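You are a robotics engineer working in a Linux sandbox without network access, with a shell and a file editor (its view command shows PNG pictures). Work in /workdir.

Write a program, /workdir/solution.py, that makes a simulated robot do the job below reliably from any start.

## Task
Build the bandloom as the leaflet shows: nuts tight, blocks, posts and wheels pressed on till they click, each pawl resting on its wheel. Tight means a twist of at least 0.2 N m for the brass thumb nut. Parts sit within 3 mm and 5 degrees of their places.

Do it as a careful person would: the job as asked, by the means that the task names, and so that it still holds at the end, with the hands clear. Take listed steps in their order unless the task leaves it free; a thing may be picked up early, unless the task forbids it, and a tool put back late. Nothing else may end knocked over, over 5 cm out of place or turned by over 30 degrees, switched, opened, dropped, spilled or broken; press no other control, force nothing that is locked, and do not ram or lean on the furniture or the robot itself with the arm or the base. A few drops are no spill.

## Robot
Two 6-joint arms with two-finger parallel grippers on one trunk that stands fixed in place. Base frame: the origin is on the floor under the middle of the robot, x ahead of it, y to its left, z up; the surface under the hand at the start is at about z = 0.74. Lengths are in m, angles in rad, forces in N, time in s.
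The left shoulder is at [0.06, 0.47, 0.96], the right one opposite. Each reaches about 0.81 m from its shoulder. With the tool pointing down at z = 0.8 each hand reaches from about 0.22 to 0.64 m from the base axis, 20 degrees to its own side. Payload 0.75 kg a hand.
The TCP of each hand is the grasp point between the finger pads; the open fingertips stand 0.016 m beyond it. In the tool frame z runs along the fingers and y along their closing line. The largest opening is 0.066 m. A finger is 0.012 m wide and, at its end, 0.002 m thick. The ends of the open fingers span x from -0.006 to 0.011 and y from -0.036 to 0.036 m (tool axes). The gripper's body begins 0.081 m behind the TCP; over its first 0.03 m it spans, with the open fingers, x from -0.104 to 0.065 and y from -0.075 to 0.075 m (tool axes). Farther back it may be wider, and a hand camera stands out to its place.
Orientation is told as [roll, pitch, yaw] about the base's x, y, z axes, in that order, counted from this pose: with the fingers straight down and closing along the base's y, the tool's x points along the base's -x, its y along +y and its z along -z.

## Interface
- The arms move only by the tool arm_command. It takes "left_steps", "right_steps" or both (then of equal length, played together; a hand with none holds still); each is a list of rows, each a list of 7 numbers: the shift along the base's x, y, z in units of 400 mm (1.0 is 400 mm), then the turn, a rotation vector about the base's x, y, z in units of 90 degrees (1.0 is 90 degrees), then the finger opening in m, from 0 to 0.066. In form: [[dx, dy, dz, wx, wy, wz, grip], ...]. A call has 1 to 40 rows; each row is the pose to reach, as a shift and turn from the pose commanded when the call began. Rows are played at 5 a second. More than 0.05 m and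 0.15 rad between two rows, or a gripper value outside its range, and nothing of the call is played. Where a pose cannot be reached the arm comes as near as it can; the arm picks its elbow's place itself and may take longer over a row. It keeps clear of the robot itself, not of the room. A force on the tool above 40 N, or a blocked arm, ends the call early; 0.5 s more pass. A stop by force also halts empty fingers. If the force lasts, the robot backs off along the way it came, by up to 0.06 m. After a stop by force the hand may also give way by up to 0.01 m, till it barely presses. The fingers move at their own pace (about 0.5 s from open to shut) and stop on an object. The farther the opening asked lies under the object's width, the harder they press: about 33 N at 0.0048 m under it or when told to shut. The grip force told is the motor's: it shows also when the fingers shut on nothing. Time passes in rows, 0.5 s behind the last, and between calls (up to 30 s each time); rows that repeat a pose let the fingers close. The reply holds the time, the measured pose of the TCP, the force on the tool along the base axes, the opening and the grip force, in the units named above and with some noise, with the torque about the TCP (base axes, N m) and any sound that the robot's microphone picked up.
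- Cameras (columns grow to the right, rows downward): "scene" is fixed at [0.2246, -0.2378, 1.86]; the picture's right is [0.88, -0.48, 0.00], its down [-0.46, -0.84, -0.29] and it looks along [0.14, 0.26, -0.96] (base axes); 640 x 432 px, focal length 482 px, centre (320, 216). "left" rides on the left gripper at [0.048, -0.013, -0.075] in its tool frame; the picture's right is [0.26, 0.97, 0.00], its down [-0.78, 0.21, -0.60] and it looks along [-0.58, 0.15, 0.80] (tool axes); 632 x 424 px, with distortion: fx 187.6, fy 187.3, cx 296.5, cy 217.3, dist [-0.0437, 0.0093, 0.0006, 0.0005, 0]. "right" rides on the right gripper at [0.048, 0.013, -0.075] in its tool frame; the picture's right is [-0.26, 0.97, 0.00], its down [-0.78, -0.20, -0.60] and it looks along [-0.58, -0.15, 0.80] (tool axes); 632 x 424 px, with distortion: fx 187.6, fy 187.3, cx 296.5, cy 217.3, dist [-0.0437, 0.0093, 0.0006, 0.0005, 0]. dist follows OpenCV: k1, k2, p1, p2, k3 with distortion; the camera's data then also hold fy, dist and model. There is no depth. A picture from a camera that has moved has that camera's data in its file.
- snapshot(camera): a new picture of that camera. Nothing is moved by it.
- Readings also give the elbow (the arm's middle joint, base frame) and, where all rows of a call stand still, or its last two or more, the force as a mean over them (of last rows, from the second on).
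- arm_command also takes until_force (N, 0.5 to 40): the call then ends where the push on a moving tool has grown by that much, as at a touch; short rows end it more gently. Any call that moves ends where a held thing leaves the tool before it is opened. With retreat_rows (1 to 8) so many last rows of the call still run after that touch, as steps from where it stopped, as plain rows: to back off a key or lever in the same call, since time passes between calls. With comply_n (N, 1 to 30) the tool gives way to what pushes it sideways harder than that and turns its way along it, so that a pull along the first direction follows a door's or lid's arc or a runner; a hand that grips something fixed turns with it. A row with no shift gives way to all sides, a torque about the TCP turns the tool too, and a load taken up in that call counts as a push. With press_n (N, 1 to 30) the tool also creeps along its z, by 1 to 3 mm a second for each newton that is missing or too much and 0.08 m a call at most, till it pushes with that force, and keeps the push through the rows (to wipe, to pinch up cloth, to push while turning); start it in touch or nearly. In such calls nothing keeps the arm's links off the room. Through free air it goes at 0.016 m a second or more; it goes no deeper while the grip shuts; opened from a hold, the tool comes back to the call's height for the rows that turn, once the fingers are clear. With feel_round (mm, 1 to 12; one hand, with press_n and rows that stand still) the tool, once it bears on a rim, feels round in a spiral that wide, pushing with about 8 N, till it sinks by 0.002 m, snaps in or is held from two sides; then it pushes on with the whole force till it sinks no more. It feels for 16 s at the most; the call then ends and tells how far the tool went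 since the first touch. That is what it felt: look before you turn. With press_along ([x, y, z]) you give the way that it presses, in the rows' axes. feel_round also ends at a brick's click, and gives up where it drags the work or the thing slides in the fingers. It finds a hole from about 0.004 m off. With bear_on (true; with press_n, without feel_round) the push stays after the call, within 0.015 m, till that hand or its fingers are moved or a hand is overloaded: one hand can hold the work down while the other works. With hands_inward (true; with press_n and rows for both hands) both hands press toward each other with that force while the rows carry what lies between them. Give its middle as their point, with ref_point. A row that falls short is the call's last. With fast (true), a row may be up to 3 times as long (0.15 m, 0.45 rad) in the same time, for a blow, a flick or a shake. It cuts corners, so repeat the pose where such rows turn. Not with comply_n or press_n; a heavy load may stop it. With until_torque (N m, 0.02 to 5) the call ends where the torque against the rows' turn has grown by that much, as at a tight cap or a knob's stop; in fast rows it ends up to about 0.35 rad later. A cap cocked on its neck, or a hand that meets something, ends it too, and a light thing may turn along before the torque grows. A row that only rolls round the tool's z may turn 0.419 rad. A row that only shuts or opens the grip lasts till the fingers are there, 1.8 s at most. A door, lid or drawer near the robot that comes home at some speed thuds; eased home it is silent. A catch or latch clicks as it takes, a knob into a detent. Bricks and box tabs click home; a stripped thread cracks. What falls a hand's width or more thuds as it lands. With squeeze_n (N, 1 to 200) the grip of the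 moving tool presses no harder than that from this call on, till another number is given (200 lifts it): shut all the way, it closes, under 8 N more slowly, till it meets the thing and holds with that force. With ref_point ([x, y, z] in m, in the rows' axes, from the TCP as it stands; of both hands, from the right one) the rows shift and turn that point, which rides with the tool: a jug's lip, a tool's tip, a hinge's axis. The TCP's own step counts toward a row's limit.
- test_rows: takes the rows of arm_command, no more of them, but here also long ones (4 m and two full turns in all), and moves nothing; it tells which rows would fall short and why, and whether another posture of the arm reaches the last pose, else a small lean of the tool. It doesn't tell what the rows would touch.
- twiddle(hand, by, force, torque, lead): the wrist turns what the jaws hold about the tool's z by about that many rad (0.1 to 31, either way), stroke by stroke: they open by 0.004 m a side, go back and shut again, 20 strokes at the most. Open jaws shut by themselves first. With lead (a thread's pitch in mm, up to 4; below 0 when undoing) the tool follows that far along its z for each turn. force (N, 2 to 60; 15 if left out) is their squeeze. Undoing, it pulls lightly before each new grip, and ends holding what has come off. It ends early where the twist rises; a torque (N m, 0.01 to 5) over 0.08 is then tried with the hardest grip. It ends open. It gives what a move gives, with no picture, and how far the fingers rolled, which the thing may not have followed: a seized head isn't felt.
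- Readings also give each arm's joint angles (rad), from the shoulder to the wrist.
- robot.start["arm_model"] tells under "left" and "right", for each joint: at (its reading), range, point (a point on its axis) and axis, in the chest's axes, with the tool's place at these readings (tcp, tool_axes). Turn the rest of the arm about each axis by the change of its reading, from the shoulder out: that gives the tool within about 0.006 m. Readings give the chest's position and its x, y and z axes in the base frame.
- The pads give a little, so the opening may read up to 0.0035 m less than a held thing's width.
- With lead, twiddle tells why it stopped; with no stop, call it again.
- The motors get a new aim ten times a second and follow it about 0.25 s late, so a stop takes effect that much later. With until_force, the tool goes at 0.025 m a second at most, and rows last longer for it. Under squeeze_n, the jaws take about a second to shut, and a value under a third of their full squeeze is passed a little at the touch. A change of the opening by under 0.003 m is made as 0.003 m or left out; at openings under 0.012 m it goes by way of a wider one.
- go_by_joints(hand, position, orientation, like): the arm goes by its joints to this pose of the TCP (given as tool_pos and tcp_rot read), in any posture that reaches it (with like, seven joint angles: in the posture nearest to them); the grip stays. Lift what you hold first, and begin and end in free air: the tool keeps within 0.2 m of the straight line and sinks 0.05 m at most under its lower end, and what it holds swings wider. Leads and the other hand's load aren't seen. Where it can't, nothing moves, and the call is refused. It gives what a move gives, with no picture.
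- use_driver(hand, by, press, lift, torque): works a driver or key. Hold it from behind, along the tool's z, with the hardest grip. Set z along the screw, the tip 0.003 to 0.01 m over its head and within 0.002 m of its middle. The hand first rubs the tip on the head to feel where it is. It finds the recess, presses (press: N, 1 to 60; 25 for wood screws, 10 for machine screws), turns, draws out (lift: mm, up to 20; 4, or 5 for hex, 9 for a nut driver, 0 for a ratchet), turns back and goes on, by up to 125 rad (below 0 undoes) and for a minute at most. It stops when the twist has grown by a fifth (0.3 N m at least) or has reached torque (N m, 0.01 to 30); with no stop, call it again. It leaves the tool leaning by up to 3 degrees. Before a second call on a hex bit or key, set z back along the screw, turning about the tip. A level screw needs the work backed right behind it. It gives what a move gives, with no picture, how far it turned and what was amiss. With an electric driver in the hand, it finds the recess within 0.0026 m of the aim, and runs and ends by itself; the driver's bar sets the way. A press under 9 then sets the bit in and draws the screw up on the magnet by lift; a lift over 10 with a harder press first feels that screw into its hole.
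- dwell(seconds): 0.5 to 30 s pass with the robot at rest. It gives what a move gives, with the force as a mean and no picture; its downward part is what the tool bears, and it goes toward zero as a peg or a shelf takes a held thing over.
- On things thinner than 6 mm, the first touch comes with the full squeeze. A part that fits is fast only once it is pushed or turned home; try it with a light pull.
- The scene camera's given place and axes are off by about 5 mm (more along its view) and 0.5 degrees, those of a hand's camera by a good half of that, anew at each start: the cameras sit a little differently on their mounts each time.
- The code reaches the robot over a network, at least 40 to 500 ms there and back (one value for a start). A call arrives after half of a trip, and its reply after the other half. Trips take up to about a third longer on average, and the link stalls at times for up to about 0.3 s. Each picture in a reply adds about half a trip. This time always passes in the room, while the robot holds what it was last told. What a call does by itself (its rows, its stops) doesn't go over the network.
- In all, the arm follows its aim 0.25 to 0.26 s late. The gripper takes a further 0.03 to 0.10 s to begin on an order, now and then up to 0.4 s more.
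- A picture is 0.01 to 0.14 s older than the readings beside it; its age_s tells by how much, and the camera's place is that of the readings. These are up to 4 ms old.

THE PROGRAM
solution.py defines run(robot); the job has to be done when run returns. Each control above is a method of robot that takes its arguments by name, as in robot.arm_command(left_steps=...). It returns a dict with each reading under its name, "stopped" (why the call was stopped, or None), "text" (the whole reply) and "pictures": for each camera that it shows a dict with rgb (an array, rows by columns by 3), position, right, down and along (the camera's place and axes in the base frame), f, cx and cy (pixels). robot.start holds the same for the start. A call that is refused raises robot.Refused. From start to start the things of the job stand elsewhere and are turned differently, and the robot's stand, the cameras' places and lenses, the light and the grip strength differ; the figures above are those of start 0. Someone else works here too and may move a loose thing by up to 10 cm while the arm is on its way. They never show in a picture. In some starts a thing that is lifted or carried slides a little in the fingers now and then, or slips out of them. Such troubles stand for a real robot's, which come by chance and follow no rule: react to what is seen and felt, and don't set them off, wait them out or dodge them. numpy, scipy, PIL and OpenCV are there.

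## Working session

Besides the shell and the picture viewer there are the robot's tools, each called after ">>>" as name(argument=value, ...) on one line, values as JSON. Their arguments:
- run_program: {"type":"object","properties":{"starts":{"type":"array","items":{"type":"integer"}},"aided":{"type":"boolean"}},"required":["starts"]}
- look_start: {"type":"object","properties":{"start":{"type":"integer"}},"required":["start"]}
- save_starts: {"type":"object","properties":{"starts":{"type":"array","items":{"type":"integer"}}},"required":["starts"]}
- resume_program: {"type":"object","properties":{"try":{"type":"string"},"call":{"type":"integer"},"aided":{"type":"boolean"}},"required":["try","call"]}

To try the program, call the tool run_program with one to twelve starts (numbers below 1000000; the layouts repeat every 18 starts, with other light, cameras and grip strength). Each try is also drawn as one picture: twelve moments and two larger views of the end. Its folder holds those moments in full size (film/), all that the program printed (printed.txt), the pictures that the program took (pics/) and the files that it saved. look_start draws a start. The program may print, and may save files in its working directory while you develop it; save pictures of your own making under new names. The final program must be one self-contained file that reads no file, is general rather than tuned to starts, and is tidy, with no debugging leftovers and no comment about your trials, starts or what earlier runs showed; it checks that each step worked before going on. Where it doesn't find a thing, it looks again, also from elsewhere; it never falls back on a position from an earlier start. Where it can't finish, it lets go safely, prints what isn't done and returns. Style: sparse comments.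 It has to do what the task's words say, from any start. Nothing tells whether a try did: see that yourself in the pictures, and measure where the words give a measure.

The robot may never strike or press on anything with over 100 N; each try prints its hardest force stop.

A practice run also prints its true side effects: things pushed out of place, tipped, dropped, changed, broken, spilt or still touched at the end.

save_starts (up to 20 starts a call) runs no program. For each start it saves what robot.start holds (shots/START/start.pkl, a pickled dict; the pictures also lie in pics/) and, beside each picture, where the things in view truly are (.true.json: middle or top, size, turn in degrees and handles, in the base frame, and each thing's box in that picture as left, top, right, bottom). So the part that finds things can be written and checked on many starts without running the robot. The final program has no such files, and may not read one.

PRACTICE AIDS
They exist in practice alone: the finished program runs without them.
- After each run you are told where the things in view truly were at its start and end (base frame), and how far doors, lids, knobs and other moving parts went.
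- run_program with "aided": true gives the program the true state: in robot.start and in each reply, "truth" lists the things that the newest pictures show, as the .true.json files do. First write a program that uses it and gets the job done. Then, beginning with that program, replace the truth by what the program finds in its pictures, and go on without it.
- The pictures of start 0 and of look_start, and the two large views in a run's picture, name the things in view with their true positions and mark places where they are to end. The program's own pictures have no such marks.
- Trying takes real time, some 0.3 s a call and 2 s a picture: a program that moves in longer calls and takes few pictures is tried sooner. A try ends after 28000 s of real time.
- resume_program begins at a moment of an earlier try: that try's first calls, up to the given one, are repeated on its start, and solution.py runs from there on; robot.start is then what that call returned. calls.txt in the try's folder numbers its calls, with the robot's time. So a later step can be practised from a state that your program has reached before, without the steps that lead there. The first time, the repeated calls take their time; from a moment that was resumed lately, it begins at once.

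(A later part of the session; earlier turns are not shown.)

```bash
cd /workdir; cat src/c_see.py src/d_arm.py
```

```text
# ---------------------------------------------------------------- pictures and edge fitting

def sample(image, uv):
    uv = np.asarray(uv, np.float32)
    flat = uv.reshape(-1, 2)
    flat = np.concatenate([flat, np.zeros((-len(flat) % 256 + 256, 2), np.float32)]).reshape(-1, 256, 2)
    out = cv2.remap(image, flat, None, cv2.INTER_LINEAR, borderMode=cv2.BORDER_REPLICATE)
    return out.reshape((-1,) + image.shape[2:])[:uv.size // 2].reshape(uv.shape[:-1] + image.shape[2:]).astype(np.float32)


def strength(g):
    g = np.maximum(g - 0.8, 0)
    return g / (g + 3.0)


class View:
    """A picture with its camera; T is the camera's pose, x to the right, y down, z along the view."""

    def __init__(self, picture):
        self.rgb = np.asarray(picture['rgb'], np.uint8)
        u, _, v = np.linalg.svd(np.array([picture['right'], picture['down'], picture['along']]).T)
        self.T = self.told = pose(u @ v, picture['position'])
        self.f = np.array([picture['f'], picture.get('fy', picture['f'])])
        self.c = np.array([picture['cx'], picture['cy']]) - 0.5
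        self.dist = np.array(picture.get('dist', np.zeros(5)), float)
        self.size = np.array(self.rgb.shape[1::-1])
        self.covered = np.zeros(self.size[::-1] // 2, bool)
        self.maps, self.arm = {}, None

    def lens(self, X):
        """Pixels of points in the camera's frame."""
        k1, k2, p1, p2 = self.dist[:4].tolist()
        z = np.maximum(X[..., 2], 1e-3)
        x, y = X[..., 0] / z, X[..., 1] / z
        r2 = np.minimum(x * x + y * y, 6)
        k = 1 + r2 * (k1 + k2 * r2)
        return np.stack([x * k + 2 * p1 * x * y + p2 * (r2 + 2 * x * x),
                         y * k + p1 * (r2 + 2 * y * y) + 2 * p2 * x * y], -1) * self.f + self.c

    def project(self, P):
        return self.lens((np.asarray(P) - self.T[:3, 3]) @ self.T[:3, :3])

    def flow(self, P):
        """Pixels of the points, and how they move for a metre along each world axis."""
        uv = self.project(P[..., None, :] + np.eye(4, 3, -1) * 1e-5)
        return uv[..., 0, :], (uv[..., 1:, :] - uv[..., :1, :]) * 1e5

    def cells(self, uv):
        """Flat indices into the half-size maps; whatever is out of the picture falls on their rim."""
        w, h = self.size // 2
        return np.clip(uv[..., 1] * 0.5 + 0.25, 0, h - 1).astype(np.int32) * w + np.clip(uv[..., 0] * 0.5 + 0.25, 0, w - 1).astype(np.int32)

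    def cover(self, solids, grow=2):
        """Marks the (shape, pose) pairs as hiding what is behind them."""
        mask = self.covered.astype(np.uint8)
        for shape, T in solids:
            for hull in shape.hulls:
                P = apply(T, hull)
                P = ((P[:, None] + np.linspace(0, 1, 5)[:, None, None, None] * (P - P[:, None])).reshape(-1, 3) - self.T[:3, 3]) @ self.T[:3, :3]
                P = P[P[:, 2] > 0.3 * np.hypot(P[:, 0], P[:, 1])]
                if len(P) > 2:
                    outline = cv2.convexHull((self.lens(P) / 2).astype(np.int32))
                    cv2.fillConvexPoly(mask, outline, 1)
                    cv2.polylines(mask, [outline], True, 1, 2 * grow)
        self.covered, self.maps = mask > 0, {}

    def open_to(self, P, others=(), covers=True):
        """Which points are in the picture and not behind the hand or the given (shape, pose) pairs."""
        uv = self.project(P)
        ok = ((uv > 3) & (uv < self.size - 4)).all(-1) & ~(self.covered.ravel()[self.cells(uv)] & covers)
        for shape, T in others:
            back, i = inv(T), np.flatnonzero(ok)
            if len(i):
                ok[i] = ~shape.hides(apply(back, P[i]), apply(back, self.T[:3, 3]))
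        return ok

    def edge_map(self, reach):
        """Half-size maps of edge strength within reach, above that of the neighbourhood, for twelve directions."""
        if reach not in self.maps:
            tone = cv2.GaussianBlur(np.sqrt(self.rgb.astype(np.float32) + 12) * 16, (0, 0), 0.7)
            gx, gy = cv2.Sobel(tone, -1, 1, 0, scale=1 / 8), cv2.Sobel(tone, -1, 0, 1, scale=1 / 8)
            a, b, c = (cv2.transform(x, np.full((1, 3), 1 / 3)) for x in (gx * gx, gy * gy, gx * gy))
            level, way = strength(0.6 * np.sqrt(a + b)), (cv2.phase(a - b, 2 * c) * (127.9 / PI)).astype(np.uint8)
            disc = cv2.getStructuringElement(cv2.MORPH_ELLIPSE, (2 * reach + 1,) * 2)
            maps = []
            for i in range(12):
                x = level * cv2.LUT(way, np.exp(5 * np.cos(np.arange(256) * PI / 128 - i * PI / 6) - 5).astype(np.float32))
                x = cv2.GaussianBlur(cv2.resize(cv2.dilate(x, disc), self.size // 2, interpolation=cv2.INTER_AREA), (0, 0), 0.3 * reach + 0.1)
                x = (x - 0.7 * cv2.blur(x, (4 * reach + 7,) * 2)) * ~self.covered
                x[[0, -1]], x[:, [0, -1]] = 0, 0
                maps.append((127 * x).astype(np.int8).ravel())
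            self.maps[reach] = np.array(maps)
        return self.maps[reach]


def facing(shape, eye):
    """Which edge samples are outlines or creases seen from the eyes, given in the shape's frame."""
    a, b = (eye.astype(np.float32) @ N.T.astype(np.float32) - (shape.P * N).sum(1).astype(np.float32) for N in (shape.N1, shape.N2))
    return a * b < 0, (np.minimum(a, b) > 0.002) & ~shape.smooth


def edge_scores(view, shape, poses, shifts, reach, count=40):
    """For each pose and each shift of it: the mean edge strength along the shape's edges."""
    maps, (w, h) = view.edge_map(reach), view.size // 2
    shifts, scores = np.c_[shifts, np.ones(len(shifts))].T.astype(np.float32), []
    for part in np.array_split(poses, len(poses) * max(count * shifts.shape[1], 4 * len(shape.P)) // 400000 + 1):
        if not len(part):
            continue
        outline, crease = facing(shape, apply(inv(part), view.T[:3, 3]))
        total = np.cumsum((outline + np.float32(0.5) * crease) * (shape.length * shape.exposed).astype(np.float32), axis=1)
        i = np.array([np.searchsorted(t, (np.arange(count) + 0.5) / count * t[-1]) for t in total])
        R = np.swapaxes(part[:, :3, :3], 1, 2)
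        uv, flow = view.flow(shape.P[i] @ R + part[:, None, :3, 3])
        t = ((shape.T[i] @ R)[..., None, :] @ flow)[..., 0, :]
        bins = np.round(np.arctan2(t[..., 0], -t[..., 1]) * 12 / PI).astype(np.int32) % 12
        motion = (np.concatenate([flow, uv[..., None, :] + 0.5], -2) / 2).reshape(-1, 4, 2).astype(np.float32)
        u, v = (np.clip(motion[..., k] @ shifts, 0, n - 1).astype(np.int32) for k, n in enumerate((int(w), int(h))))
        v *= int(w)
        v += u
        v += bins.reshape(-1, 1) * maps.shape[1]
        scores.append(maps.take(v).reshape(len(part), count, -1).sum(1, dtype=np.int32))
    return np.concatenate(scores) / np.float32(127 * count)


class Edges:
    """The edge samples of one shape that one view can show."""

    def __init__(self, view, shape, T, others=(), covers=True, spacing=2.5):
        self.view = view
        eye = apply(inv(T), view.T[:3, 3])
        outline, crease = facing(shape, eye)
        i = np.flatnonzero((outline | crease) & shape.exposed)
        P = apply(T, shape.P[i])
        span = np.linalg.norm(view.project(P + shape.T[i] @ T[:3, :3].T * shape.length[i, None]) - view.project(P), axis=1)
        keep = np.diff(np.floor(np.r_[0, np.cumsum(np.minimum(span, spacing))] / spacing)) > 0
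        i, P = i[keep], P[keep]
        ok = view.open_to(P, others, covers)
        ok[ok] = ~shape.hides(shape.P[i[ok]], eye)
        i = i[ok]
        self.outline, self.line, self.P, self.T = outline[i], shape.line[i], shape.P[i], shape.T[i]

    def __len__(self):
        return len(self.P)

    def place(self, T):
        """World points, their pixels, the edge normals there, and the motion along them for a metre along each world axis."""
        P = apply(T, self.P)
        uv, flow = self.view.flow(P)
        t = unit(((self.T @ T[:3, :3].T)[:, None] @ flow)[:, 0])
        n = np.stack([-t[:, 1], t[:, 0]], 1)
        return P, uv, n, (flow @ n[..., None])[..., 0]

    def contrast(self, uv, n, offsets):
        """Steepness of the picture across each sample at evenly spaced offsets, and its brightness there."""
        step = offsets[1] - offsets[0]
        k = max(1, int(round(0.75 / step)))
        grid = uv[:, None] + n[:, None] * (offsets[0] + step * np.arange(-k, len(offsets) + k))[:, None]
        along = np.stack([n[:, 1], -n[:, 0]], 1)[:, None] * 0.8
        tone = (sample(self.view.rgb, grid + along) + sample(self.view.rgb, grid - along)) / 2
        joined = ((self.line[1:] == self.line[:-1]) & (abs(np.diff(uv, axis=0)).max(1) < 14))[:, None, None].astype(np.float32)
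        total, count = tone.copy(), np.ones((len(tone), 1, 1), np.float32)
        total[1:] += tone[:-1] * joined
        total[:-1] += tone[1:] * joined
        count[1:] += joined
        count[:-1] += joined
        total /= count
        g = (total[:, 2 * k:] - total[:, :-2 * k]) / (2 * k * step)
        return np.sqrt((g * g).mean(2)), total[:, k:-k].mean(2)

    def match(self, uv, n, sigma):
        """For each sample: the offset of the picture's edge along the normal, the trust in it, and how well it fits."""
        step = 0.5 if sigma < 2.1 else 1.0 if sigma < 5 else 2.0
        k = int(np.ceil((2.2 * sigma + 1) / step))
        s = np.arange(-k, k + 1) * step
        g, tone = self.contrast(uv, n, s)
        a, b, c = g[:, :-2], g[:, 1:-1], g[:, 2:]
        at = s[1:-1] + step * np.clip(0.5 * (c - a) / np.maximum(2 * b - a - c, 1e-6), -0.5, 0.5)
        w = (b >= a) * (b > c) * strength(8 * b / np.sqrt(tone[:, 1:-1] + 12)) * np.exp(-0.5 * (at / sigma) ** 2)
        total = w.sum(1)
        return (w * at).sum(1) / (total + 1e-9), total / (total + 0.25), w.max(1)


class Thing:
    def __init__(self, kind, T, fixed=False):
        self.kind, self.shape, self.T, self.fixed = kind, kind.shape, T, fixed

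    @property
    def centre(self):
        return apply(self.T, self.kind.centre)

    @property
    def solid(self):
        return self.shape, self.T


def in_front(view, thing, things):
    """The solids that may hide a part of the thing."""
    others = [t for t in things if t is not thing and t.kind is not SHEET]
    rays = np.array([apply(t.T, t.shape.middle) for t in [thing] + others]) - view.T[:3, 3]
    far, radii = np.linalg.norm(rays, axis=1), np.array([t.shape.radius for t in [thing] + others])
    cone = np.arcsin(np.minimum(radii / far, 1)) + PI * (radii > far)
    near = (angle(rays, rays[0]) < cone + cone[0]) & (far - radii < far[0] + radii[0])
    return [t.solid for t, close in zip(others, near[1:]) if close]


def spread(*sizes):
    """The covariance of independent motions, each given as (shift, turn) or as six numbers."""
    return np.diag(np.concatenate([np.repeat(s, 6 // len(s)) for s in sizes]) ** 2 + 1e-14)


def adjust(pairs, groups, prior, sigmas, scenery=(), offset=0.0):
    """Moves each group of views and things as one body until the edges of the (view, thing) pairs fit.

    prior is the covariance of the groups' motions, offset how far they have moved already.
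    Returns that motion, its covariance, and each pair's count of samples and mean fit.
    """
    trust, x = np.linalg.inv(prior), np.zeros(6 * len(groups)) + offset
    for k, sigma in enumerate(sigmas):
        if k % 3 == 0:
            edges = [Edges(v, t.shape, t.T, in_front(v, t, scenery), not getattr(t, 'in_hand', False)) for v, t in pairs]
        origins = [getattr(g[0], 'centre', g[0].T[:3, 3]) for g in groups]
        H, b, fits = trust.copy(), -trust @ x, np.zeros((len(pairs), 2))
        for (view, thing), e, fit in zip(pairs, edges, fits):
            if len(e) < 3:
                continue
            P, uv, n, G = e.place(thing.T)
            r, w, good = e.match(uv, n, sigma)
            fit[:] = len(e), np.average(good, weights=1 + e.outline)
            signs = [(i, (thing in g) - (view in g)) for i, g in enumerate(groups) if (thing in g) != (view in g)]
            if signs:
                J = np.concatenate([s * np.c_[G, np.cross(P - origins[i], G)] for i, s in signs], 1)
                cols = np.concatenate([6 * i + np.arange(6) for i, _ in signs])
                shared = np.bincount(e.line, w)[e.line] * (0.02 + (G * G).sum(1) * 0.00012 ** 2)
                w = w * (0.6 + 0.4 * e.outline) / (0.25 * sigma ** 2 + shared)
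                H[np.ix_(cols, cols)] += (J.T * w) @ J
                b[cols] += J.T @ (w * r)
        step = np.linalg.solve(H, b) * (1.25 if k < len(sigmas) - 1 else 1)
        x += step
        for g, origin, s in zip(groups, origins, step.reshape(-1, 6)):
            motion = nudged(pose(p=origin), s) @ pose(p=-origin)
            for member in g:
                member.T = motion @ member.T
    return x, np.linalg.inv(H), fits


# ---------------------------------------------------------------- arms

LOW = np.array([-2.2, -1.7, 0.55, -2.3, 0.25, -3.0])
HIGH = np.array([2.2, 1.15, 2.8, 2.3, 2.1, 3.0])
SOFTNESS = np.array([2.7, 2.65, 2.75, 7.0, 7.5, 20.0]) * 1e-3
DOWN = np.diag([-1.0, 1.0, -1.0])
ELBOW, FORE, HAND = np.array([0.06, 0, 0.3]), 0.3, 0.2

# What is calibrated: joint offsets, the arm's foot, the camera's mount, and flex under weight.
SPREAD = np.array([25, 12, 8, 50, 28, 45, 3, 3, 3, 6, 8, 4, 0.6, 0.6, 0.6, 1.5, 2, 1.5, 0, 1, 2.5, 2, 2, 0]) * 1e-3 + 1e-7


def links(q):
    """Poses of the upper arm, the forearm, the wrist and the tool, seen from the shoulder."""
    upper = turn(EZ, q[..., 0]) @ turn(EY, q[..., 1])
    fore = upper @ pose(p=ELBOW) @ turn(EY, q[..., 2])
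    wrist = fore @ shift(z=FORE) @ turn(EZ, q[..., 3])
    return upper, fore, wrist, wrist @ turn(EY, q[..., 4]) @ turn(EZ, q[..., 5]) @ shift(z=HAND)


def jacobian(q):
    upper, fore, wrist, tool = (T[..., :3, :] for T in links(q))
    axes = np.stack([upper[..., 1] * 0 + EZ, upper[..., 1], fore[..., 1], fore[..., 2], wrist[..., 1], tool[..., 2]], -2)
    points = np.stack([T[..., 3] for T in (upper, upper, fore, wrist, wrist, wrist)], -2)
    return np.swapaxes(np.concatenate([np.cross(axes, tool[..., None, :, 3] - points), axes], -1), -1, -2)


def weight_torques(q, load=0.0):
    a, b = q[..., 1], q[..., 1] + q[..., 2]
    c4, s4, c5, s5 = np.cos(q[..., 3]), np.sin(q[..., 3]), np.cos(q[..., 4]), np.sin(q[..., 4])
    hand = 0.7 + 2 * load
    elbow = (3.7 + 3 * load) * np.sin(b) + hand * (np.sin(b) * c5 + np.cos(b) * s5 * c4)
    shoulder = elbow + (21.2 + 10 * load) * (0.06 * np.cos(a) + 0.3 * np.sin(a))
    return np.stack([0 * a, shoulder, elbow, -hand * np.sin(b) * s5 * s4, hand * (np.sin(b) * c5 * c4 + np.cos(b) * s5), 0 * a], -1)


def joints_for(T):
    """The joint angles for tool poses seen from the shoulder; out of reach, the elbow is straight."""
    w = T[..., :3, 3] - HAND * T[..., :3, 2]
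    upper, lean = norm(ELBOW), np.arctan2(ELBOW[0], ELBOW[2])
    bend = np.arccos(np.clip(((w * w).sum(-1) - upper ** 2 - FORE ** 2) / (2 * upper * FORE), -1, 1))
    q1 = np.arctan2(w[..., 1], w[..., 0])
    q2 = np.arctan2(np.hypot(w[..., 0], w[..., 1]), w[..., 2]) - np.arctan2(FORE * np.sin(bend), upper + FORE * np.cos(bend)) - lean
    c1, s1, c, s = (f(a)[..., None] for a in (q1, q2 + bend + lean) for f in (np.cos, np.sin))
    out = c1 * T[..., 0, :3] + s1 * T[..., 1, :3]
    x, y, z = c * out - s * T[..., 2, :3], c1 * T[..., 1, :3] - s1 * T[..., 0, :3], s * out + c * T[..., 2, :3]
    return np.stack([q1, q2, bend + lean, np.arctan2(y[..., 2], x[..., 2]), np.arccos(np.clip(z[..., 2], -1, 1)),
                     np.arctan2(z[..., 1], -z[..., 0])], -1)


def slack(q):
    """How far the joints are from their nearest limit."""
    return np.minimum(q - LOW, HIGH - q).min(-1)


class Arm:
    """One arm. q holds its joint readings, aim the joint angles that it is told to keep."""

    def __init__(self, robot, side):
        self.robot, self.side, self.sign = robot, side, 1 if side == 'left' else -1
        self.senses = np.array([-self.sign, 1, 1, -self.sign, 1, -self.sign])
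        model = robot.start['arm_model'][side]
        self.shoulder = np.array(robot.start['chest position']) + model['point'][1]
        self.errors, self.usual = np.zeros((2, len(SPREAD)))
        self.load, self.grip, self.held, self.hold, self.bias = 0.0, WIDEST, None, None, np.eye(4)
        self.edges = np.zeros((2, 6))
        self.read(robot.start)
        self.mount = inv(links(self.q)[3]) @ moved(View(robot.start['pictures'][side]).T, -self.shoulder)
        self.aim = self.q + self.lead(self.q, 0)

    def read(self, reply):
        key = self.side + '_'
        q = np.delete(reply[key + 'joint angles'], 2) * self.senses
        told = pose(Rotation.from_euler('xyz', reply[key + 'tcp_rot']).as_matrix() @ DOWN, reply[key + 'tool_pos'] - self.shoulder)
        weights = np.r_[[8.0] * 3, [1.0] * 3]
        A, b = np.r_[jacobian(q) * weights[:, None], np.eye(6)], np.r_[diff(told, links(q)[3]) * weights, np.zeros(6)]
        self.q = q + np.linalg.lstsq(A, b, rcond=None)[0]
        self.gap, self.squeeze = reply[key + 'finger_gap'], reply[key + 'grasp_force']
        self.force = np.array(reply[key + 'contact_force'])
        self.stopped, self.text = reply['stopped'], reply['text']

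    def foot(self, errors):
        return self.bias @ pose(expm(errors[9:12]), self.shoulder + errors[6:9])

    def frames(self, q, errors=None):
        e = self.errors if errors is None else errors
        return [self.foot(e) @ T for T in links(q + e[:6] + e[18:] * weight_torques(q, self.load))]

    def tool(self, q=None):
        return self.frames(self.q if q is None else q)[3]

    def solids(self, q=None):
        upper, fore, _, tool = self.frames(self.q if q is None else q)
        held = [(self.held.shape, tool @ self.hold)] if self.held else []
        return held + hand_solids(tool, self.gap) + [(FOREARM, fore), (UPPER_ARM, upper)]

    def eye(self, errors=None):
        """The camera's pose in the tool's frame."""
        return nudged(self.mount, (self.errors if errors is None else errors)[12:18])

    def camera(self, q, errors=None):
        return self.frames(q, errors)[3] @ self.eye(errors)

    def joints(self, T):
        q = joints_for(inv(self.foot(self.errors)) @ T) - self.errors[:6]
        return q - self.errors[18:] * weight_torques(q, self.load)

    def lead(self, q, way):
        """How far the aim has to lie from q against weight, and against friction when the joints move that way."""
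        torque = weight_torques(q, self.load)
        friction = (np.array([5.2, 2.0, 7.3, 2.6, 1.4, 3.8]) + np.array([0, 1.35, 0, 0, 0, 0]) * abs(torque)) * 1e-3
        return -SOFTNESS * torque + way * friction + (self.edges[0] * (1 - way) + self.edges[1] * (1 + way)) / 2

    def play(self, aims, grip=None, **how):
        """Sends the arm along the aims, one row each."""
        self.grip = self.grip if grip is None else float(np.clip(grip, 0, WIDEST))
        for i in range(0, len(aims), 40):
            part = np.array(aims[i:i + 40])
            rows = diff(links(part)[3], links(self.aim)[3]) / np.r_[[0.4] * 3, [PI / 2] * 3]
            reply = self.robot.arm_command(**{self.side + '_steps': np.c_[rows, np.full(len(rows), self.grip)].tolist()}, **how)
            self.read(reply)
            self.aim = part[-1]
            log('play', self.side, self.aim, self.q, reply)  #dbg
            if self.stopped:
                self.aim = self.q + self.lead(self.q, 0)
                return False
        return True

    def go_by_joints(self, q):
        """Also makes the aim known again after the robot has changed it by itself."""
        aim = q + self.lead(q, 0)
        T = links(aim)[3]
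        try:
            self.read(self.robot.go_by_joints(
                hand=self.side, position=(T[:3, 3] + self.shoulder).tolist(), like=np.insert(aim * self.senses, 2, 0).tolist(),
                orientation=Rotation.from_matrix(T[:3, :3] @ DOWN).as_euler('xyz').tolist()))
        except self.robot.Refused:
            return self.glide([q])
        self.aim = aim
        return True

    def glide(self, path, speed=0.04, rest=True, push=np.zeros(3), **how):
        """Follows joint waypoints, at most `speed` a row, and stops with friction made good; push is a force to end with."""
        q, aims, way = self.q, [], np.zeros(6)
        for goal, speed in zip(path, np.broadcast_to(speed, len(path))):
            probe = links(q + np.linspace(0, 1, 9)[:, None] * (goal - q))[3]
            step = diff(probe[1:], probe[:-1]) * 8
            n = max(np.linalg.norm(step[:, :3], axis=1).max() / speed, np.linalg.norm(step[:, 3:], axis=1).max() / min(0.12, 8 * speed))
            way = np.clip((goal - q) / 0.0006, -1, 1)
            qs = q + np.linspace(0, 1, int(n) + 2)[1:, None] * (goal - q)
            aims += list(qs + self.lead(qs, way))
            aims.append(aims[-1])
            q = goal
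        torque = jacobian(q)[:3].T @ push
        if push.any():
            way = np.clip(torque * SOFTNESS / 0.003, -1, 1)
            firm = q + self.lead(q, way) + SOFTNESS * torque
            aims += list(np.linspace(aims[-1], firm, int(norm(push) / 4) + 2)[1:])
        aims += [aims[-1]] * (1 + push.any())
        if rest:
            aims += list(np.linspace(aims[-1], q + self.lead(q, 0), int(norm(push) / 15) + 2)[1:])
        self.way = way
        log('glide', self.side, self.q, q, way, aims[-1], push, self.load)  #dbg
        return self.play(aims, **how)

    def settle(self, goal, tolerance=0.0008, tries=3):
        """Creeps to joint angles in free air, learning the joints' friction on the way."""
        for _ in range(tries):
            miss = diff(links(goal)[3], links(self.q)[3])
            if norm(miss[:3]) < tolerance and norm(miss[3:]) < 12 * tolerance:
                return True
            self.glide([goal], 0.004)
            self.learn(goal)
        return False

    def learn(self, goal):
        short = np.clip(goal - self.q, -0.01, 0.01)
        self.edges += 0.2 * short * np.clip([0.2 - self.way, 0.2 + self.way], 0.2, 1) * abs(self.way)

    def set_grip(self, gap, **how):
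        return self.play([self.aim] * 3, gap, **how)

    def snapshot(self):
        view = View(self.robot.snapshot(camera=self.side)['pictures'][self.side])
        view.arm, view.gap = self, self.gap
        view.q = self.q = joints_for(moved(view.T, -self.shoulder) @ inv(self.mount))
        return self.locate(view)

    def locate(self, view):
        view.T, view.covered = self.camera(view.q), np.zeros_like(view.covered)
        view.cover([(RAIL, self.tool(view.q))] + hand_solids(self.tool(view.q), view.gap)[1:])
        return view
```

```bash
cd /workdir; cat src/e_calibrate.py src/f_find.py
```

```text
# ---------------------------------------------------------------- calibration

WOBBLE, FLAT = (0.0006, 0.0025), (0.02, 0.02, 0.0002, 0.0005, 0.0005, 0.05)


def tones(rgb):
    """Redness against blue and against green, and brightness."""
    r, g, b = np.moveaxis(np.log(rgb + np.float32(8)), -1, 0)
    return np.stack([r - b, r - g, (r + g + b) / 3], -1)


def find_slab(scene, kind, level, middle, reach, yaws, inward, slide=0.0):
    """The flat rectangular thing near `middle` whose tones step by `inward` across its rim."""
    tone, (a, b, _) = cv2.blur(tones(scene.rgb) @ np.float32(inward), (3, 3)), kind.shape.hi - kind.shape.middle
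    s = np.linspace(-0.95, 0.95, 14)[:, None]
    normal = np.repeat([EX, -EX, EY, -EY], len(s), 0)
    rim = kind.shape.middle + normal * (a, b, 0) + np.concatenate([s * b * EY] * 2 + [s * a * EX] * 2)
    best = np.r_[middle, np.mean(yaws)]
    for span, step, width in ((np.r_[reach, np.ptp(yaws) / 2], (0.012, 0.012, 0.04), 0.012), ((0.012, 0.012, 0.04), (0.002, 0.002, 0.006), 0.004)):
        options = best + grid(*[np.arange(-r, r + d / 2, d) for r, d in zip(span, step)])
        T = kind.resting(kind.ups[0], options[:, 2], options[:, :2], level).astype(np.float32)
        inner, outer = (scene.project(apply(T, np.float32(rim + normal * d))) for d in (-width, width))
        score = (np.tanh(sample(tone, inner) - sample(tone, outer)) * ~scene.covered.ravel()[scene.cells(inner)]).mean(1)
        best = options[np.argmax(score)]
    poses = kind.resting(kind.ups[0], best[2], best[:2], level) @ pose(p=grid([0], np.arange(-slide, slide + 0.005, 0.01), [0]))
    shifts = grid(*[np.arange(-0.004, 0.0041, 0.002)] * 2, [0])
    i, j = best_of(edge_scores(scene, kind.shape, poses, shifts, 1, 400))
    thing = Thing(kind, moved(poses[i], shifts[j]))
    adjust([(scene, thing)], [[thing]], spread((0.005, 0.005, 0, 0, 0, 0.02)), (2, 1.5, 1))
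    return thing


def fit_mount(arm, views):
    """Finds how the camera sits on the hand from the fingers in its pictures."""
    copies, pairs, score = [copy.copy(v) for v in views if v.gap > 0.06][:4], [], 0
    places, shifts = grid(*[np.arange(-0.009, 0.01, 0.003)] * 3), grid(*[(-0.001, 0, 0.001)] * 3)
    for v in copies:
        v.T, v.covered, v.maps = arm.mount, np.zeros_like(v.covered), {}
        for shape, T in hand_solids(np.eye(4), v.gap)[1:]:
            pairs.append((v, Thing(Kind('finger', shape), T)))
            score += edge_scores(v, shape, moved(T, places), shifts, 3, 60)
    i, j = best_of(score)
    for v in copies:
        v.T = moved(arm.mount, -places[i] - shifts[j])
    adjust(pairs, [copies], spread((0.003, 0.004)), (5, 4, 3, 3, 2, 2, 1.5, 1.5, 1))
    arm.errors[12:18] = arm.usual[12:18] = diff(copies[0].T, arm.mount)


def sensitivity(arm, views):
    """How the views' poses change with each of the arm's errors."""
    q = np.array([v.q for v in views])
    T = arm.camera(q)
    return np.stack([diff(arm.camera(q, arm.errors + d), T).ravel() * 1e4 for d in np.eye(len(SPREAD)) * 1e-4], 1)


def align_roughly(arm, views, scene, mat, base):
    """Fits the arm's errors so that its pictures, laid out on the table, are like the scene camera's."""
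    cell, shape = 0.006, (72, 176)
    ground = apply(mat.T, (grid(*map(np.arange, shape), [0]) - (35.5, 87.5, 0)) * cell)
    ground[:, 2] = level_at([mat, base], ground)
    model, known = tones(sample(scene.rgb, scene.project(ground))), scene.open_to(ground)
    loose = SPREAD + 0.015 * np.isin(np.arange(len(SPREAD)), (6, 7, 11))
    for blur in (4, 4, 4, 3, 3, 3, 2, 2, 2, 1.4, 1.4, 1, 1, 1):
        H, b = np.diag(loose ** -2), (arm.usual - arm.errors) / loose ** 2
        for v, J in zip(views, sensitivity(arm, views).reshape(len(views), 6, -1)):
            v.T = arm.camera(v.q)
            ray = ground - v.T[:3, 3]
            seen = (known & v.open_to(ground) & (unit(ray) @ v.T[:3, 2] > 0.35)) * unit(ray)[:, 2] ** 2
            layers = np.c_[tones(sample(v.rgb, v.project(ground))), model, np.ones(len(ground))] * seen[:, None]
            layers = cv2.GaussianBlur(layers.reshape(shape + (7,)).astype(np.float32), (0, 0), blur)
            layers = layers[..., :6] / (layers[..., 6:] + 1e-6)
            layers -= np.average(layers.reshape(-1, 6), 0, seen + 1e-9)
            layers *= np.tile((1, 1, 0.6), 2) / np.sqrt(np.average(layers.reshape(-1, 6) ** 2, 0, seen + 1e-9) + 1e-4)
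            i = np.flatnonzero(seen)[::3]
            slope = np.stack(np.gradient(layers[..., :3] + layers[..., 3:], 2 * cell, axis=(0, 1)), -1).reshape(-1, 3, 2)[i] @ mat.T[:3, :2].T
            slope[..., 2] = -(slope * ray[i, None]).sum(-1) / ray[i, 2:]
            A = np.concatenate([slope, np.cross(ray[i, None], slope)], -1).reshape(-1, 6)
            r = (layers[..., :3] - layers[..., 3:]).reshape(-1, 3)[i]
            w = np.repeat(seen[i] / (0.15 + (r * r).sum(1)), 3) * 0.3 / blur ** 2
            H += J.T @ (A.T * w) @ A @ J
            b += J.T @ A.T @ (w * r.ravel())
        arm.errors += 1.3 * np.linalg.solve(H, b)
    for v in views:
        v.T = arm.camera(v.q)


def calibrate(arms, views, scene, marks, scenery, sigmas):
    """Fits the arms' errors, the views and the things in `marks` to one another."""
    owned = [[v for v in views if v.arm is arm] for arm in arms]
    models = [sensitivity(arm, own) for arm, own in zip(arms, owned)]
    priors = [(J * SPREAD ** 2) @ J.T + spread(*[WOBBLE] * len(own)) for J, own in zip(models, owned)]
    offsets = [np.concatenate([diff(v.T, arm.camera(v.q)) for v in own]) + J @ (arm.errors - arm.usual)
               for arm, own, J in zip(arms, owned, models)]
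    prior = block_diag(*priors, spread((0.006, 0.01), *[FLAT if t.kind in (SHEET, PLATE, BASE) else (0.004, 0.05) for t in marks]))
    offset = np.concatenate(offsets + [diff(scene.T, scene.told), np.zeros(6 * len(marks))])
    views = sum(owned, []) + [scene]
    pairs = [(v, t) for v in views for t in marks if t.kind in (SHEET, PLATE, BASE) or norm(t.centre - v.T[:3, 3]) < 0.15 + 2 * t.shape.radius or v is scene]
    x, _, fits = adjust(pairs, [[member] for member in views + marks], prior, sigmas, scenery, offset)
    for arm, J, C, part in zip(arms, models, priors, np.split(x, np.cumsum([len(J) for J in models]))):
        arm.errors = arm.usual + SPREAD ** 2 * (J.T @ np.linalg.solve(C, part))
    return fits


# ---------------------------------------------------------------- finding parts

CELL, LAYER = 0.003, 0.007


def level_at(things, xy):
    """The height of the table, the mat or the base at these places."""
    xy = np.asarray(xy)[..., :2]
    z = np.full(xy.shape[:-1], TABLE)
    for t in things:
        if t.kind in (SHEET, PLATE, BASE):
            p = (xy - t.T[:2, 3]) @ t.T[:2, :2]
            z = np.where(((p > t.shape.lo[:2]) & (p < t.shape.hi[:2])).all(-1), np.maximum(t.T[2, 3], z), z)
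    return z


def overlap(a, b):
    """How deep two things reach into one another."""
    if norm(apply(a.T, a.shape.middle) - apply(b.T, b.shape.middle)) > a.shape.radius + b.shape.radius:
        return -1.0
    a, b = sorted((a, b), key=lambda t: t.shape.radius)
    P = np.r_[a.shape.skin(0.004), [h.mean(0) for h in a.shape.hulls]]
    return -b.shape.distance(apply(inv(b.T) @ a.T, P)).min()


def best_views(views, thing, things, count):
    """The views that show the thing largest and clearest, with weights."""
    P = thing.shape.skin(thing.shape.radius / 2)
    P = apply(thing.T, P[::len(P) // 12 + 1] * 0.7 + thing.kind.centre * 0.3)
    rays = [P - v.T[:3, 3] for v in views]
    worth = np.array([np.minimum(v.f[0] / np.linalg.norm(ray, axis=1), 1300) * (unit(ray) @ v.T[:3, 2] > 0.4) * (0.5 - unit(ray)[:, 2]) * v.open_to(P)
                      for v, ray in zip(views, rays)])
    order = np.argsort(-worth.mean(1))[:2 * count]
    worth = np.array([worth[i] * views[i].open_to(P, in_front(views[i], thing, things)) for i in order])
    worth = worth.mean(1) * (worth > 0).mean(1)
    keep = [i for i in np.argsort(-worth)[:count] if worth[i] > 0]
    return [views[order[i]] for i in keep], worth[keep] / (worth[keep].sum() + 1e-9)


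@functools.cache
def attitudes(kind, leaning, spacing):
    """Poses in which the kind lies on the level 0 with its centre over the origin: firmly, or in any way."""
    ups = list(kind.ups if leaning else kind.ups[:max(kind.stands, 1)])
    for tilt in (0.33, 0.66) if leaning else ():
        for up, a in itertools.product(kind.ups, np.arange(0, 2 * PI, 0.35 / tilt)):
            u = swing(EZ, up) @ expm([tilt * np.cos(a), tilt * np.sin(a), 0]) @ EZ
            if (kind.same[:, :3, :3] @ u @ np.transpose(ups)).max() < np.cos(0.25):
                ups.append(u)
    poses = []
    for u in ups:
        span = 2 * PI / np.sum(kind.same[:, :3, :3] @ u @ u > 0.9999)
        yaws = np.linspace(0, span, int(span * kind.shape.radius / spacing) + 1 if span > 1 else 1, endpoint=False)
        poses.append(kind.resting(u, yaws, np.zeros((len(yaws), 2)), 0.0))
    return np.concatenate(poses)


def rate(thing, views, things):
    """Notes how well the pictures bear out the thing's edges, from 0 to 1."""
    total, count = 0.0, 0.0
    for v in views:
        e = Edges(v, thing.shape, thing.T, in_front(v, thing, things))
        if len(e) > 2:
            good = e.match(*e.place(thing.T)[1:3], 1.3)[2]
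            total, count = total + good @ (1 + e.outline) / 2, count + np.sum(1 + e.outline) / 2
    thing.fit = total / (count + 8)
    return thing.fit


def refine(thing, views, things, sigmas=(3, 2.5, 2, 2, 1.5, 1.2)):
    adjust([(v, thing) for v in views], [[thing]], spread((0.004, min(0.2, 0.008 / thing.shape.radius))), sigmas, things)
    rate(thing, views, things)
    return thing


def alike(kind, A, B, tolerance):
    return abs(apply(kind.nearest(A, B), kind.shape.corners) - apply(B, kind.shape.corners)).max() < tolerance


def seek(kind, poses, shifts, views, things, tries=4):
    """The best fitting thing among these poses, all near one place, and shifts of them."""
    views, weights = best_views(views, Thing(kind, poses[0]), things, 5)
    if not views:
        return None
    scores = sum(w * edge_scores(v, kind.shape, poses, shifts, 2, 40 + int(250 * kind.shape.radius)) for v, w in zip(views, weights))
    tried, found = [], []
    for i in np.argsort(-scores.max(1))[:40]:
        T = moved(poses[i], shifts[np.argmax(scores[i])])
        if len(found) < tries and not any(alike(kind, T, U, 0.006) for U in tried):
            found.append(refine(Thing(kind, T), views, things))
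            tried += [T, found[-1].T]
    return max(found, key=lambda t: t.fit)


def box_of(reach, step, heights=(0,)):
    across = np.arange(-reach, reach + step / 2, step)
    return grid(across, across, heights)


def rested(kind, T, things):
    """The pose near T in which the thing lies lowest on the table, the mat and the base."""
    centre, P = apply(T, kind.centre), apply(T, kind.shape.skin(kind.shape.radius / 8))
    P = P[P[:, 2] < P[:, 2].min() + 0.02]
    A = np.c_[np.ones(len(P)), (P - centre)[:, 1], (centre - P)[:, 0]]
    rise, a, b = linprog((1, 0, 0), -A, P[:, 2] - level_at(things, P), bounds=[(None, None)] + [(-0.3, 0.3)] * 2).x
    return nudged(pose(p=centre), np.array([0, 0, rise, a, b, 0])) @ pose(p=-centre) @ T


def grey_of(view, things):
    """The mat's tones in this view, or as its camera last saw them."""
    mat, eye = things[0], view.arm or view
    P = apply(mat.T, grid(np.arange(-8, 9), np.arange(-21, 22), [0]) * 0.02)
    P = P[view.open_to(P, [t.solid for t in things[1:]]) & (unit(P - view.T[:3, 3]) @ view.T[:3, 2] > 0.4)]
    if len(P) > 20:
        eye.grey = np.median(tones(sample(view.rgb, view.project(P))), 0)
    return getattr(eye, 'grey', np.array([0, 0, 4.7]))


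def colours(tone):
    """Two maps from tones that are relative to the mat's: red less yellow, and black."""
    warmth, green, light = np.moveaxis(tone, -1, 0)
    rose = green - 0.36 * warmth
    red = np.minimum(rose / 0.09 + 2.8 * (warmth - 0.45).clip(0), (warmth + 0.5 * light - 0.17) / 0.28)
    yellow = np.minimum(-rose / 0.09 - 0.35, (warmth - 0.33) / 0.22)
    return np.dstack([red.clip(0, 1) - yellow.clip(0, 1), (-light - warmth.clip(0)).clip(-1, 1)])


class Relief:
    """What the views agree on at each height over a part of the table: level edges (two layers), redness and darkness."""

    def __init__(self, views, things, lo, hi, top=0.09):
        self.lo, self.things = np.array(lo), things
        self.size = X, Y = (np.ceil((hi - self.lo) / (4 * CELL)) * 4).astype(int)
        ground = np.float32(grid(np.arange(X), np.arange(Y), [0]) * CELL + np.r_[lo, 0]).reshape(X, Y, 3)
        level = np.float32(level_at(things, ground))
        ground = cv2.resize(ground, (Y // 4, X // 4), interpolation=cv2.INTER_AREA)
        sums = np.zeros((int(top / LAYER) + 1, 5, X, Y), np.float32)
        for v in views:
            picture = cv2.GaussianBlur(v.rgb.astype(np.float32), (0, 0), 0.8)
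            hues, picture = colours(tones(picture) - grey_of(v, things)), np.sqrt(picture + 12) * 16
            for k, layer in enumerate(sums):
                ground[..., 2] = MAT + k * LAYER
                ray, (uv, flow) = ground - v.T[:3, 3], v.flow(ground.astype(float))
                far = np.linalg.norm(ray, axis=-1)
                w = v.open_to(ground.reshape(-1, 3)).reshape(far.shape) * (ray @ v.T[:3, 2] > 0.4 * far)
                w = w * np.minimum(v.f[0] / far, 900) * (ray[..., 2] / far) ** 2
                uv, flow, w = (cv2.resize(np.float32(x), (Y, X)) for x in (uv, flow[..., 2, :], w))
                uv += flow * (level - np.float32(MAT))[..., None]
                seen, hue = (cv2.remap(np.float32(x), uv, None, cv2.INTER_LINEAR) for x in (picture, hues))
                gx, gy = cv2.Sobel(seen, -1, 0, 1, scale=1 / 8), cv2.Sobel(seen, -1, 1, 0, scale=1 / 8)
                a, b, c = (cv2.transform(x, np.full((1, 3), 1 / 3)) for x in (gx * gx, gy * gy, gx * gy))
                s = w * strength(0.6 * np.sqrt(a + b)) / (a + b + 1e-6)
                layer += [(b - a) * s, -2 * c * s, w * hue[..., 0], w * hue[..., 1], w]
        self.maps = sums[:, :4] / (sums[:, 4:] + 100)
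        for layer in self.maps:
            layer[:2] = [cv2.GaussianBlur(x, (0, 0), 0.6) - cv2.blur(x, (13, 13)) for x in layer[:2]]
        for t in things:
            self.erase(t)

    def cells(self, P):
        return np.round(np.c_[P[:, :2] - self.lo, P[:, 2] - level_at(self.things, P)] / (CELL, CELL, LAYER)).astype(int)

    def erase(self, thing):
        """Takes a known thing's edges and colour out of the maps."""
        c = (self.cells(apply(thing.T, thing.shape.P))[:, None] + grid(*[(-1, 0, 1)] * 3)).reshape(-1, 3)
        x, y, z = c[((c >= 0) & (c < np.r_[self.size, len(self.maps)])).all(1)].T
        self.maps[z, :2, x, y] *= 0.2
        if thing.kind in KINDS + [LEAFLET]:
            mask = np.zeros(self.size, np.uint8)
            for hull in thing.shape.hulls:
                cv2.fillConvexPoly(mask, cv2.convexHull(np.int32(self.cells(apply(thing.T, hull))[:, 1::-1])), 1)
            self.maps[:max(z, default=0) + 2, 0 if thing.kind is LEAFLET else 2:] *= 1 - cv2.dilate(mask, np.ones((3, 3)))

    def taps(self, kind, T, tint=1):
        """Where the maps should show the kind at the pose T: rows of x, y, height, map and weight."""
        s, (colour, weight, _) = kind.shape, LOOKS[kind]
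        P, t = apply(T, s.P), s.T @ T[:3, :3].T
        total = np.cumsum(s.length * s.exposed * (abs(t[:, 2]) < 0.4) * np.where(np.maximum(s.N1 @ T[2, :3], s.N2 @ T[2, :3]) > 0.3, 1, 0.3))
        n = 24 + int(300 * s.radius)
        i = np.searchsorted(total, (np.arange(n) + 0.5) / n * total[-1])
        rows = [np.c_[P[i], np.full(n, k), w / n] for k, w in enumerate((t[i, 0] ** 2 - t[i, 1] ** 2, 2 * t[i, 0] * t[i, 1]))]
        Q = apply(T, s.skin(min(0.004, s.radius / 6)))
        Q = Q[np.argsort(-Q[:, 2])]
        spot, first = np.unique(np.round(Q[:, :2] / CELL), axis=0, return_index=True)
        around = (spot[:, None] + 2 * np.array([(1, 0), (-1, 0), (0, 1), (0, -1)])).reshape(-1, 2)
        around = around[~np.isin(around @ (1000, 1), spot @ (1000, 1))]
        for R, w in ((Q[first] * (1, 1, 0.8), tint * weight), (np.c_[around * CELL, np.full(len(around), 0.005)], -0.5 * tint * weight)):
            R = R[np.linspace(0, len(R) - 1, n).astype(int)]
            rows.append(np.c_[R, np.full(n, colour), np.full(n, w / n)])
        return np.concatenate(rows)

    def support(self, thing):
        """How well the maps bear the thing out."""
        origin = thing.centre * (1, 1, 0) + level_at(self.things, thing.centre) * EZ
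        rows = self.taps(thing.kind, moved(thing.T, -origin))
        x, y, z = np.round((rows[:, :3] + np.r_[origin[:2] - self.lo, 0]) / (CELL, CELL, LAYER)).astype(int).clip(0, np.r_[self.size, len(self.maps)] - 1).T
        return self.maps[z, rows[:, 3].astype(int), x, y] @ rows[:, 4]

    def places(self, kind, count, tint=1):
        """The poses of firm rest at which the maps show the kind best."""
        poses, (X, Y), n = attitudes(kind, False, 0.007), self.size, int(1.3 * kind.shape.radius / CELL) + 4
        maps = np.pad(self.maps, ((0, 0), (0, 0), (n, n), (n, n)))
        best, which = np.full((X, Y), -1, np.float32), np.zeros((X, Y), int)
        for k, T in enumerate(poses):
            score, rows = np.zeros((X, Y), np.float32), self.taps(kind, T, tint)
            for (x, y, z, m), w in zip(np.round(rows[:, :4] / (CELL, CELL, LAYER, 1)).astype(int), rows[:, 4]):
                score = cv2.scaleAdd(maps[min(z, len(maps) - 1), m, n + x:n + x + X, n + y:n + y + Y], w, score)
            which[score > best], best = k, np.maximum(best, score)
        for _ in range(count):
            i, j = best_of(best)
            xy = self.lo + CELL * np.array([i, j])
            yield moved(poses[which[i, j]], np.r_[xy, level_at(self.things, xy)]), best[i, j]
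            best[max(i - 4, 0):i + 5, max(j - 4, 0):j + 5] = -1


def variants(kind, T, things, leaning):
    """Poses and shifts to try for a thing that lies about at T."""
    centre = apply(T, kind.centre)
    if kind.shape.radius < 0.06:
        poses = moved(attitudes(kind, leaning, 0.005), centre * (1, 1, 0) + level_at(things, centre) * EZ)
        return poses, box_of(0.007, 0.0035, (-0.006, 0, 0.005, 0.01) if leaning else (-0.005, 0, 0.005))
    middle = pose(p=apply(T, kind.shape.middle))
    turns = turn(EZ, grid((0, PI) if len(kind.same) == 1 else (0,), (0, -0.025, 0.025)).sum(1))
    poses = [rested(kind, U, things) for U in middle @ turns @ inv(middle) @ T]
    rolls = expm(np.multiply.outer((0, -0.07, 0.07) + (-0.15, 0.15) * leaning, T[:3, 0]))
    poses = np.concatenate([pose(rolls @ U[:3, :3], U[:3, 3]) for U in poses])
    return poses, grid(np.arange(-3, 4) * 0.004, np.arange(-4, 5) * 0.003, (-0.004, 0, 0.004)) @ turn(EZ, heading(T[:3, 0]))[:3, :3].T


def strain(thing, things):
    """How far the thing floats, or reaches into others."""
    P = apply(thing.T, thing.shape.skin(max(0.004, thing.shape.radius / 12)))
    return abs(max([(level_at(things, P) - P[:, 2]).max()] + [overlap(thing, t) for t in things if t is not thing and t.kind is not SHEET]))


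def find(kinds, views, things, lo, hi):
    """Adds to the things those of these kinds that they lack, as far as the views show them between two corners."""
    def lacking(kind):
        return kind.count - sum(t.kind is kind for t in things)

    def judge(thing):
        clash = max(overlap(thing, t) for t in things if t.kind in KINDS) > 0.0035
        thing.merit = thing.fit + relief.support(thing) - 30 * max(strain(thing, things) - 0.0025, 0) - clash - LOOKS[thing.kind][2]
        log('option', thing.kind.name, thing.T, thing.fit, relief.support(thing), thing.merit)  #dbg
        return thing

    def accept(least):
        while options and max(t.merit for t in options) > least:
            thing = max(options, key=lambda t: t.merit)
            options.remove(thing)
            if lacking(thing.kind) > 0 and judge(thing).merit > least:
                things.append(thing)
                relief.erase(thing)

    relief, tried = Relief(views, things, lo, hi), set()
    options = [seek(kind, things[0].T[None] @ T, box_of(0.003, 0.003), views, things, 1) for kind in kinds for T in HOLDERS.get(kind, ())]
    options = [judge(t) for t in options if t]
    accept(0)
    for leaning, extra, tint, least in ((False, 2, 1, 0.1), (True, 2, 1, 0), (True, 5, 1, -0.1), (True, 5, 0.15, -0.3)):
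        for group in ((HEDDLE, BEAM, BRACE, PLAIN, EARED), (WHEEL, NUT, BOBBIN), (POST, BLOCK, PAWL)):
            for kind in (k for k in group if k in kinds and lacking(k) > 0):
                for T, _ in relief.places(kind, lacking(kind) + extra * (1 + kind.round), tint):
                    key = (kind, leaning) + tuple(T.round(4).ravel())
                    thing = key not in tried and seek(kind, *variants(kind, T, things, leaning), views, things, 2 + leaning)
                    tried.add(key)
                    options += [judge(thing)] if thing else []
            accept(least)
```

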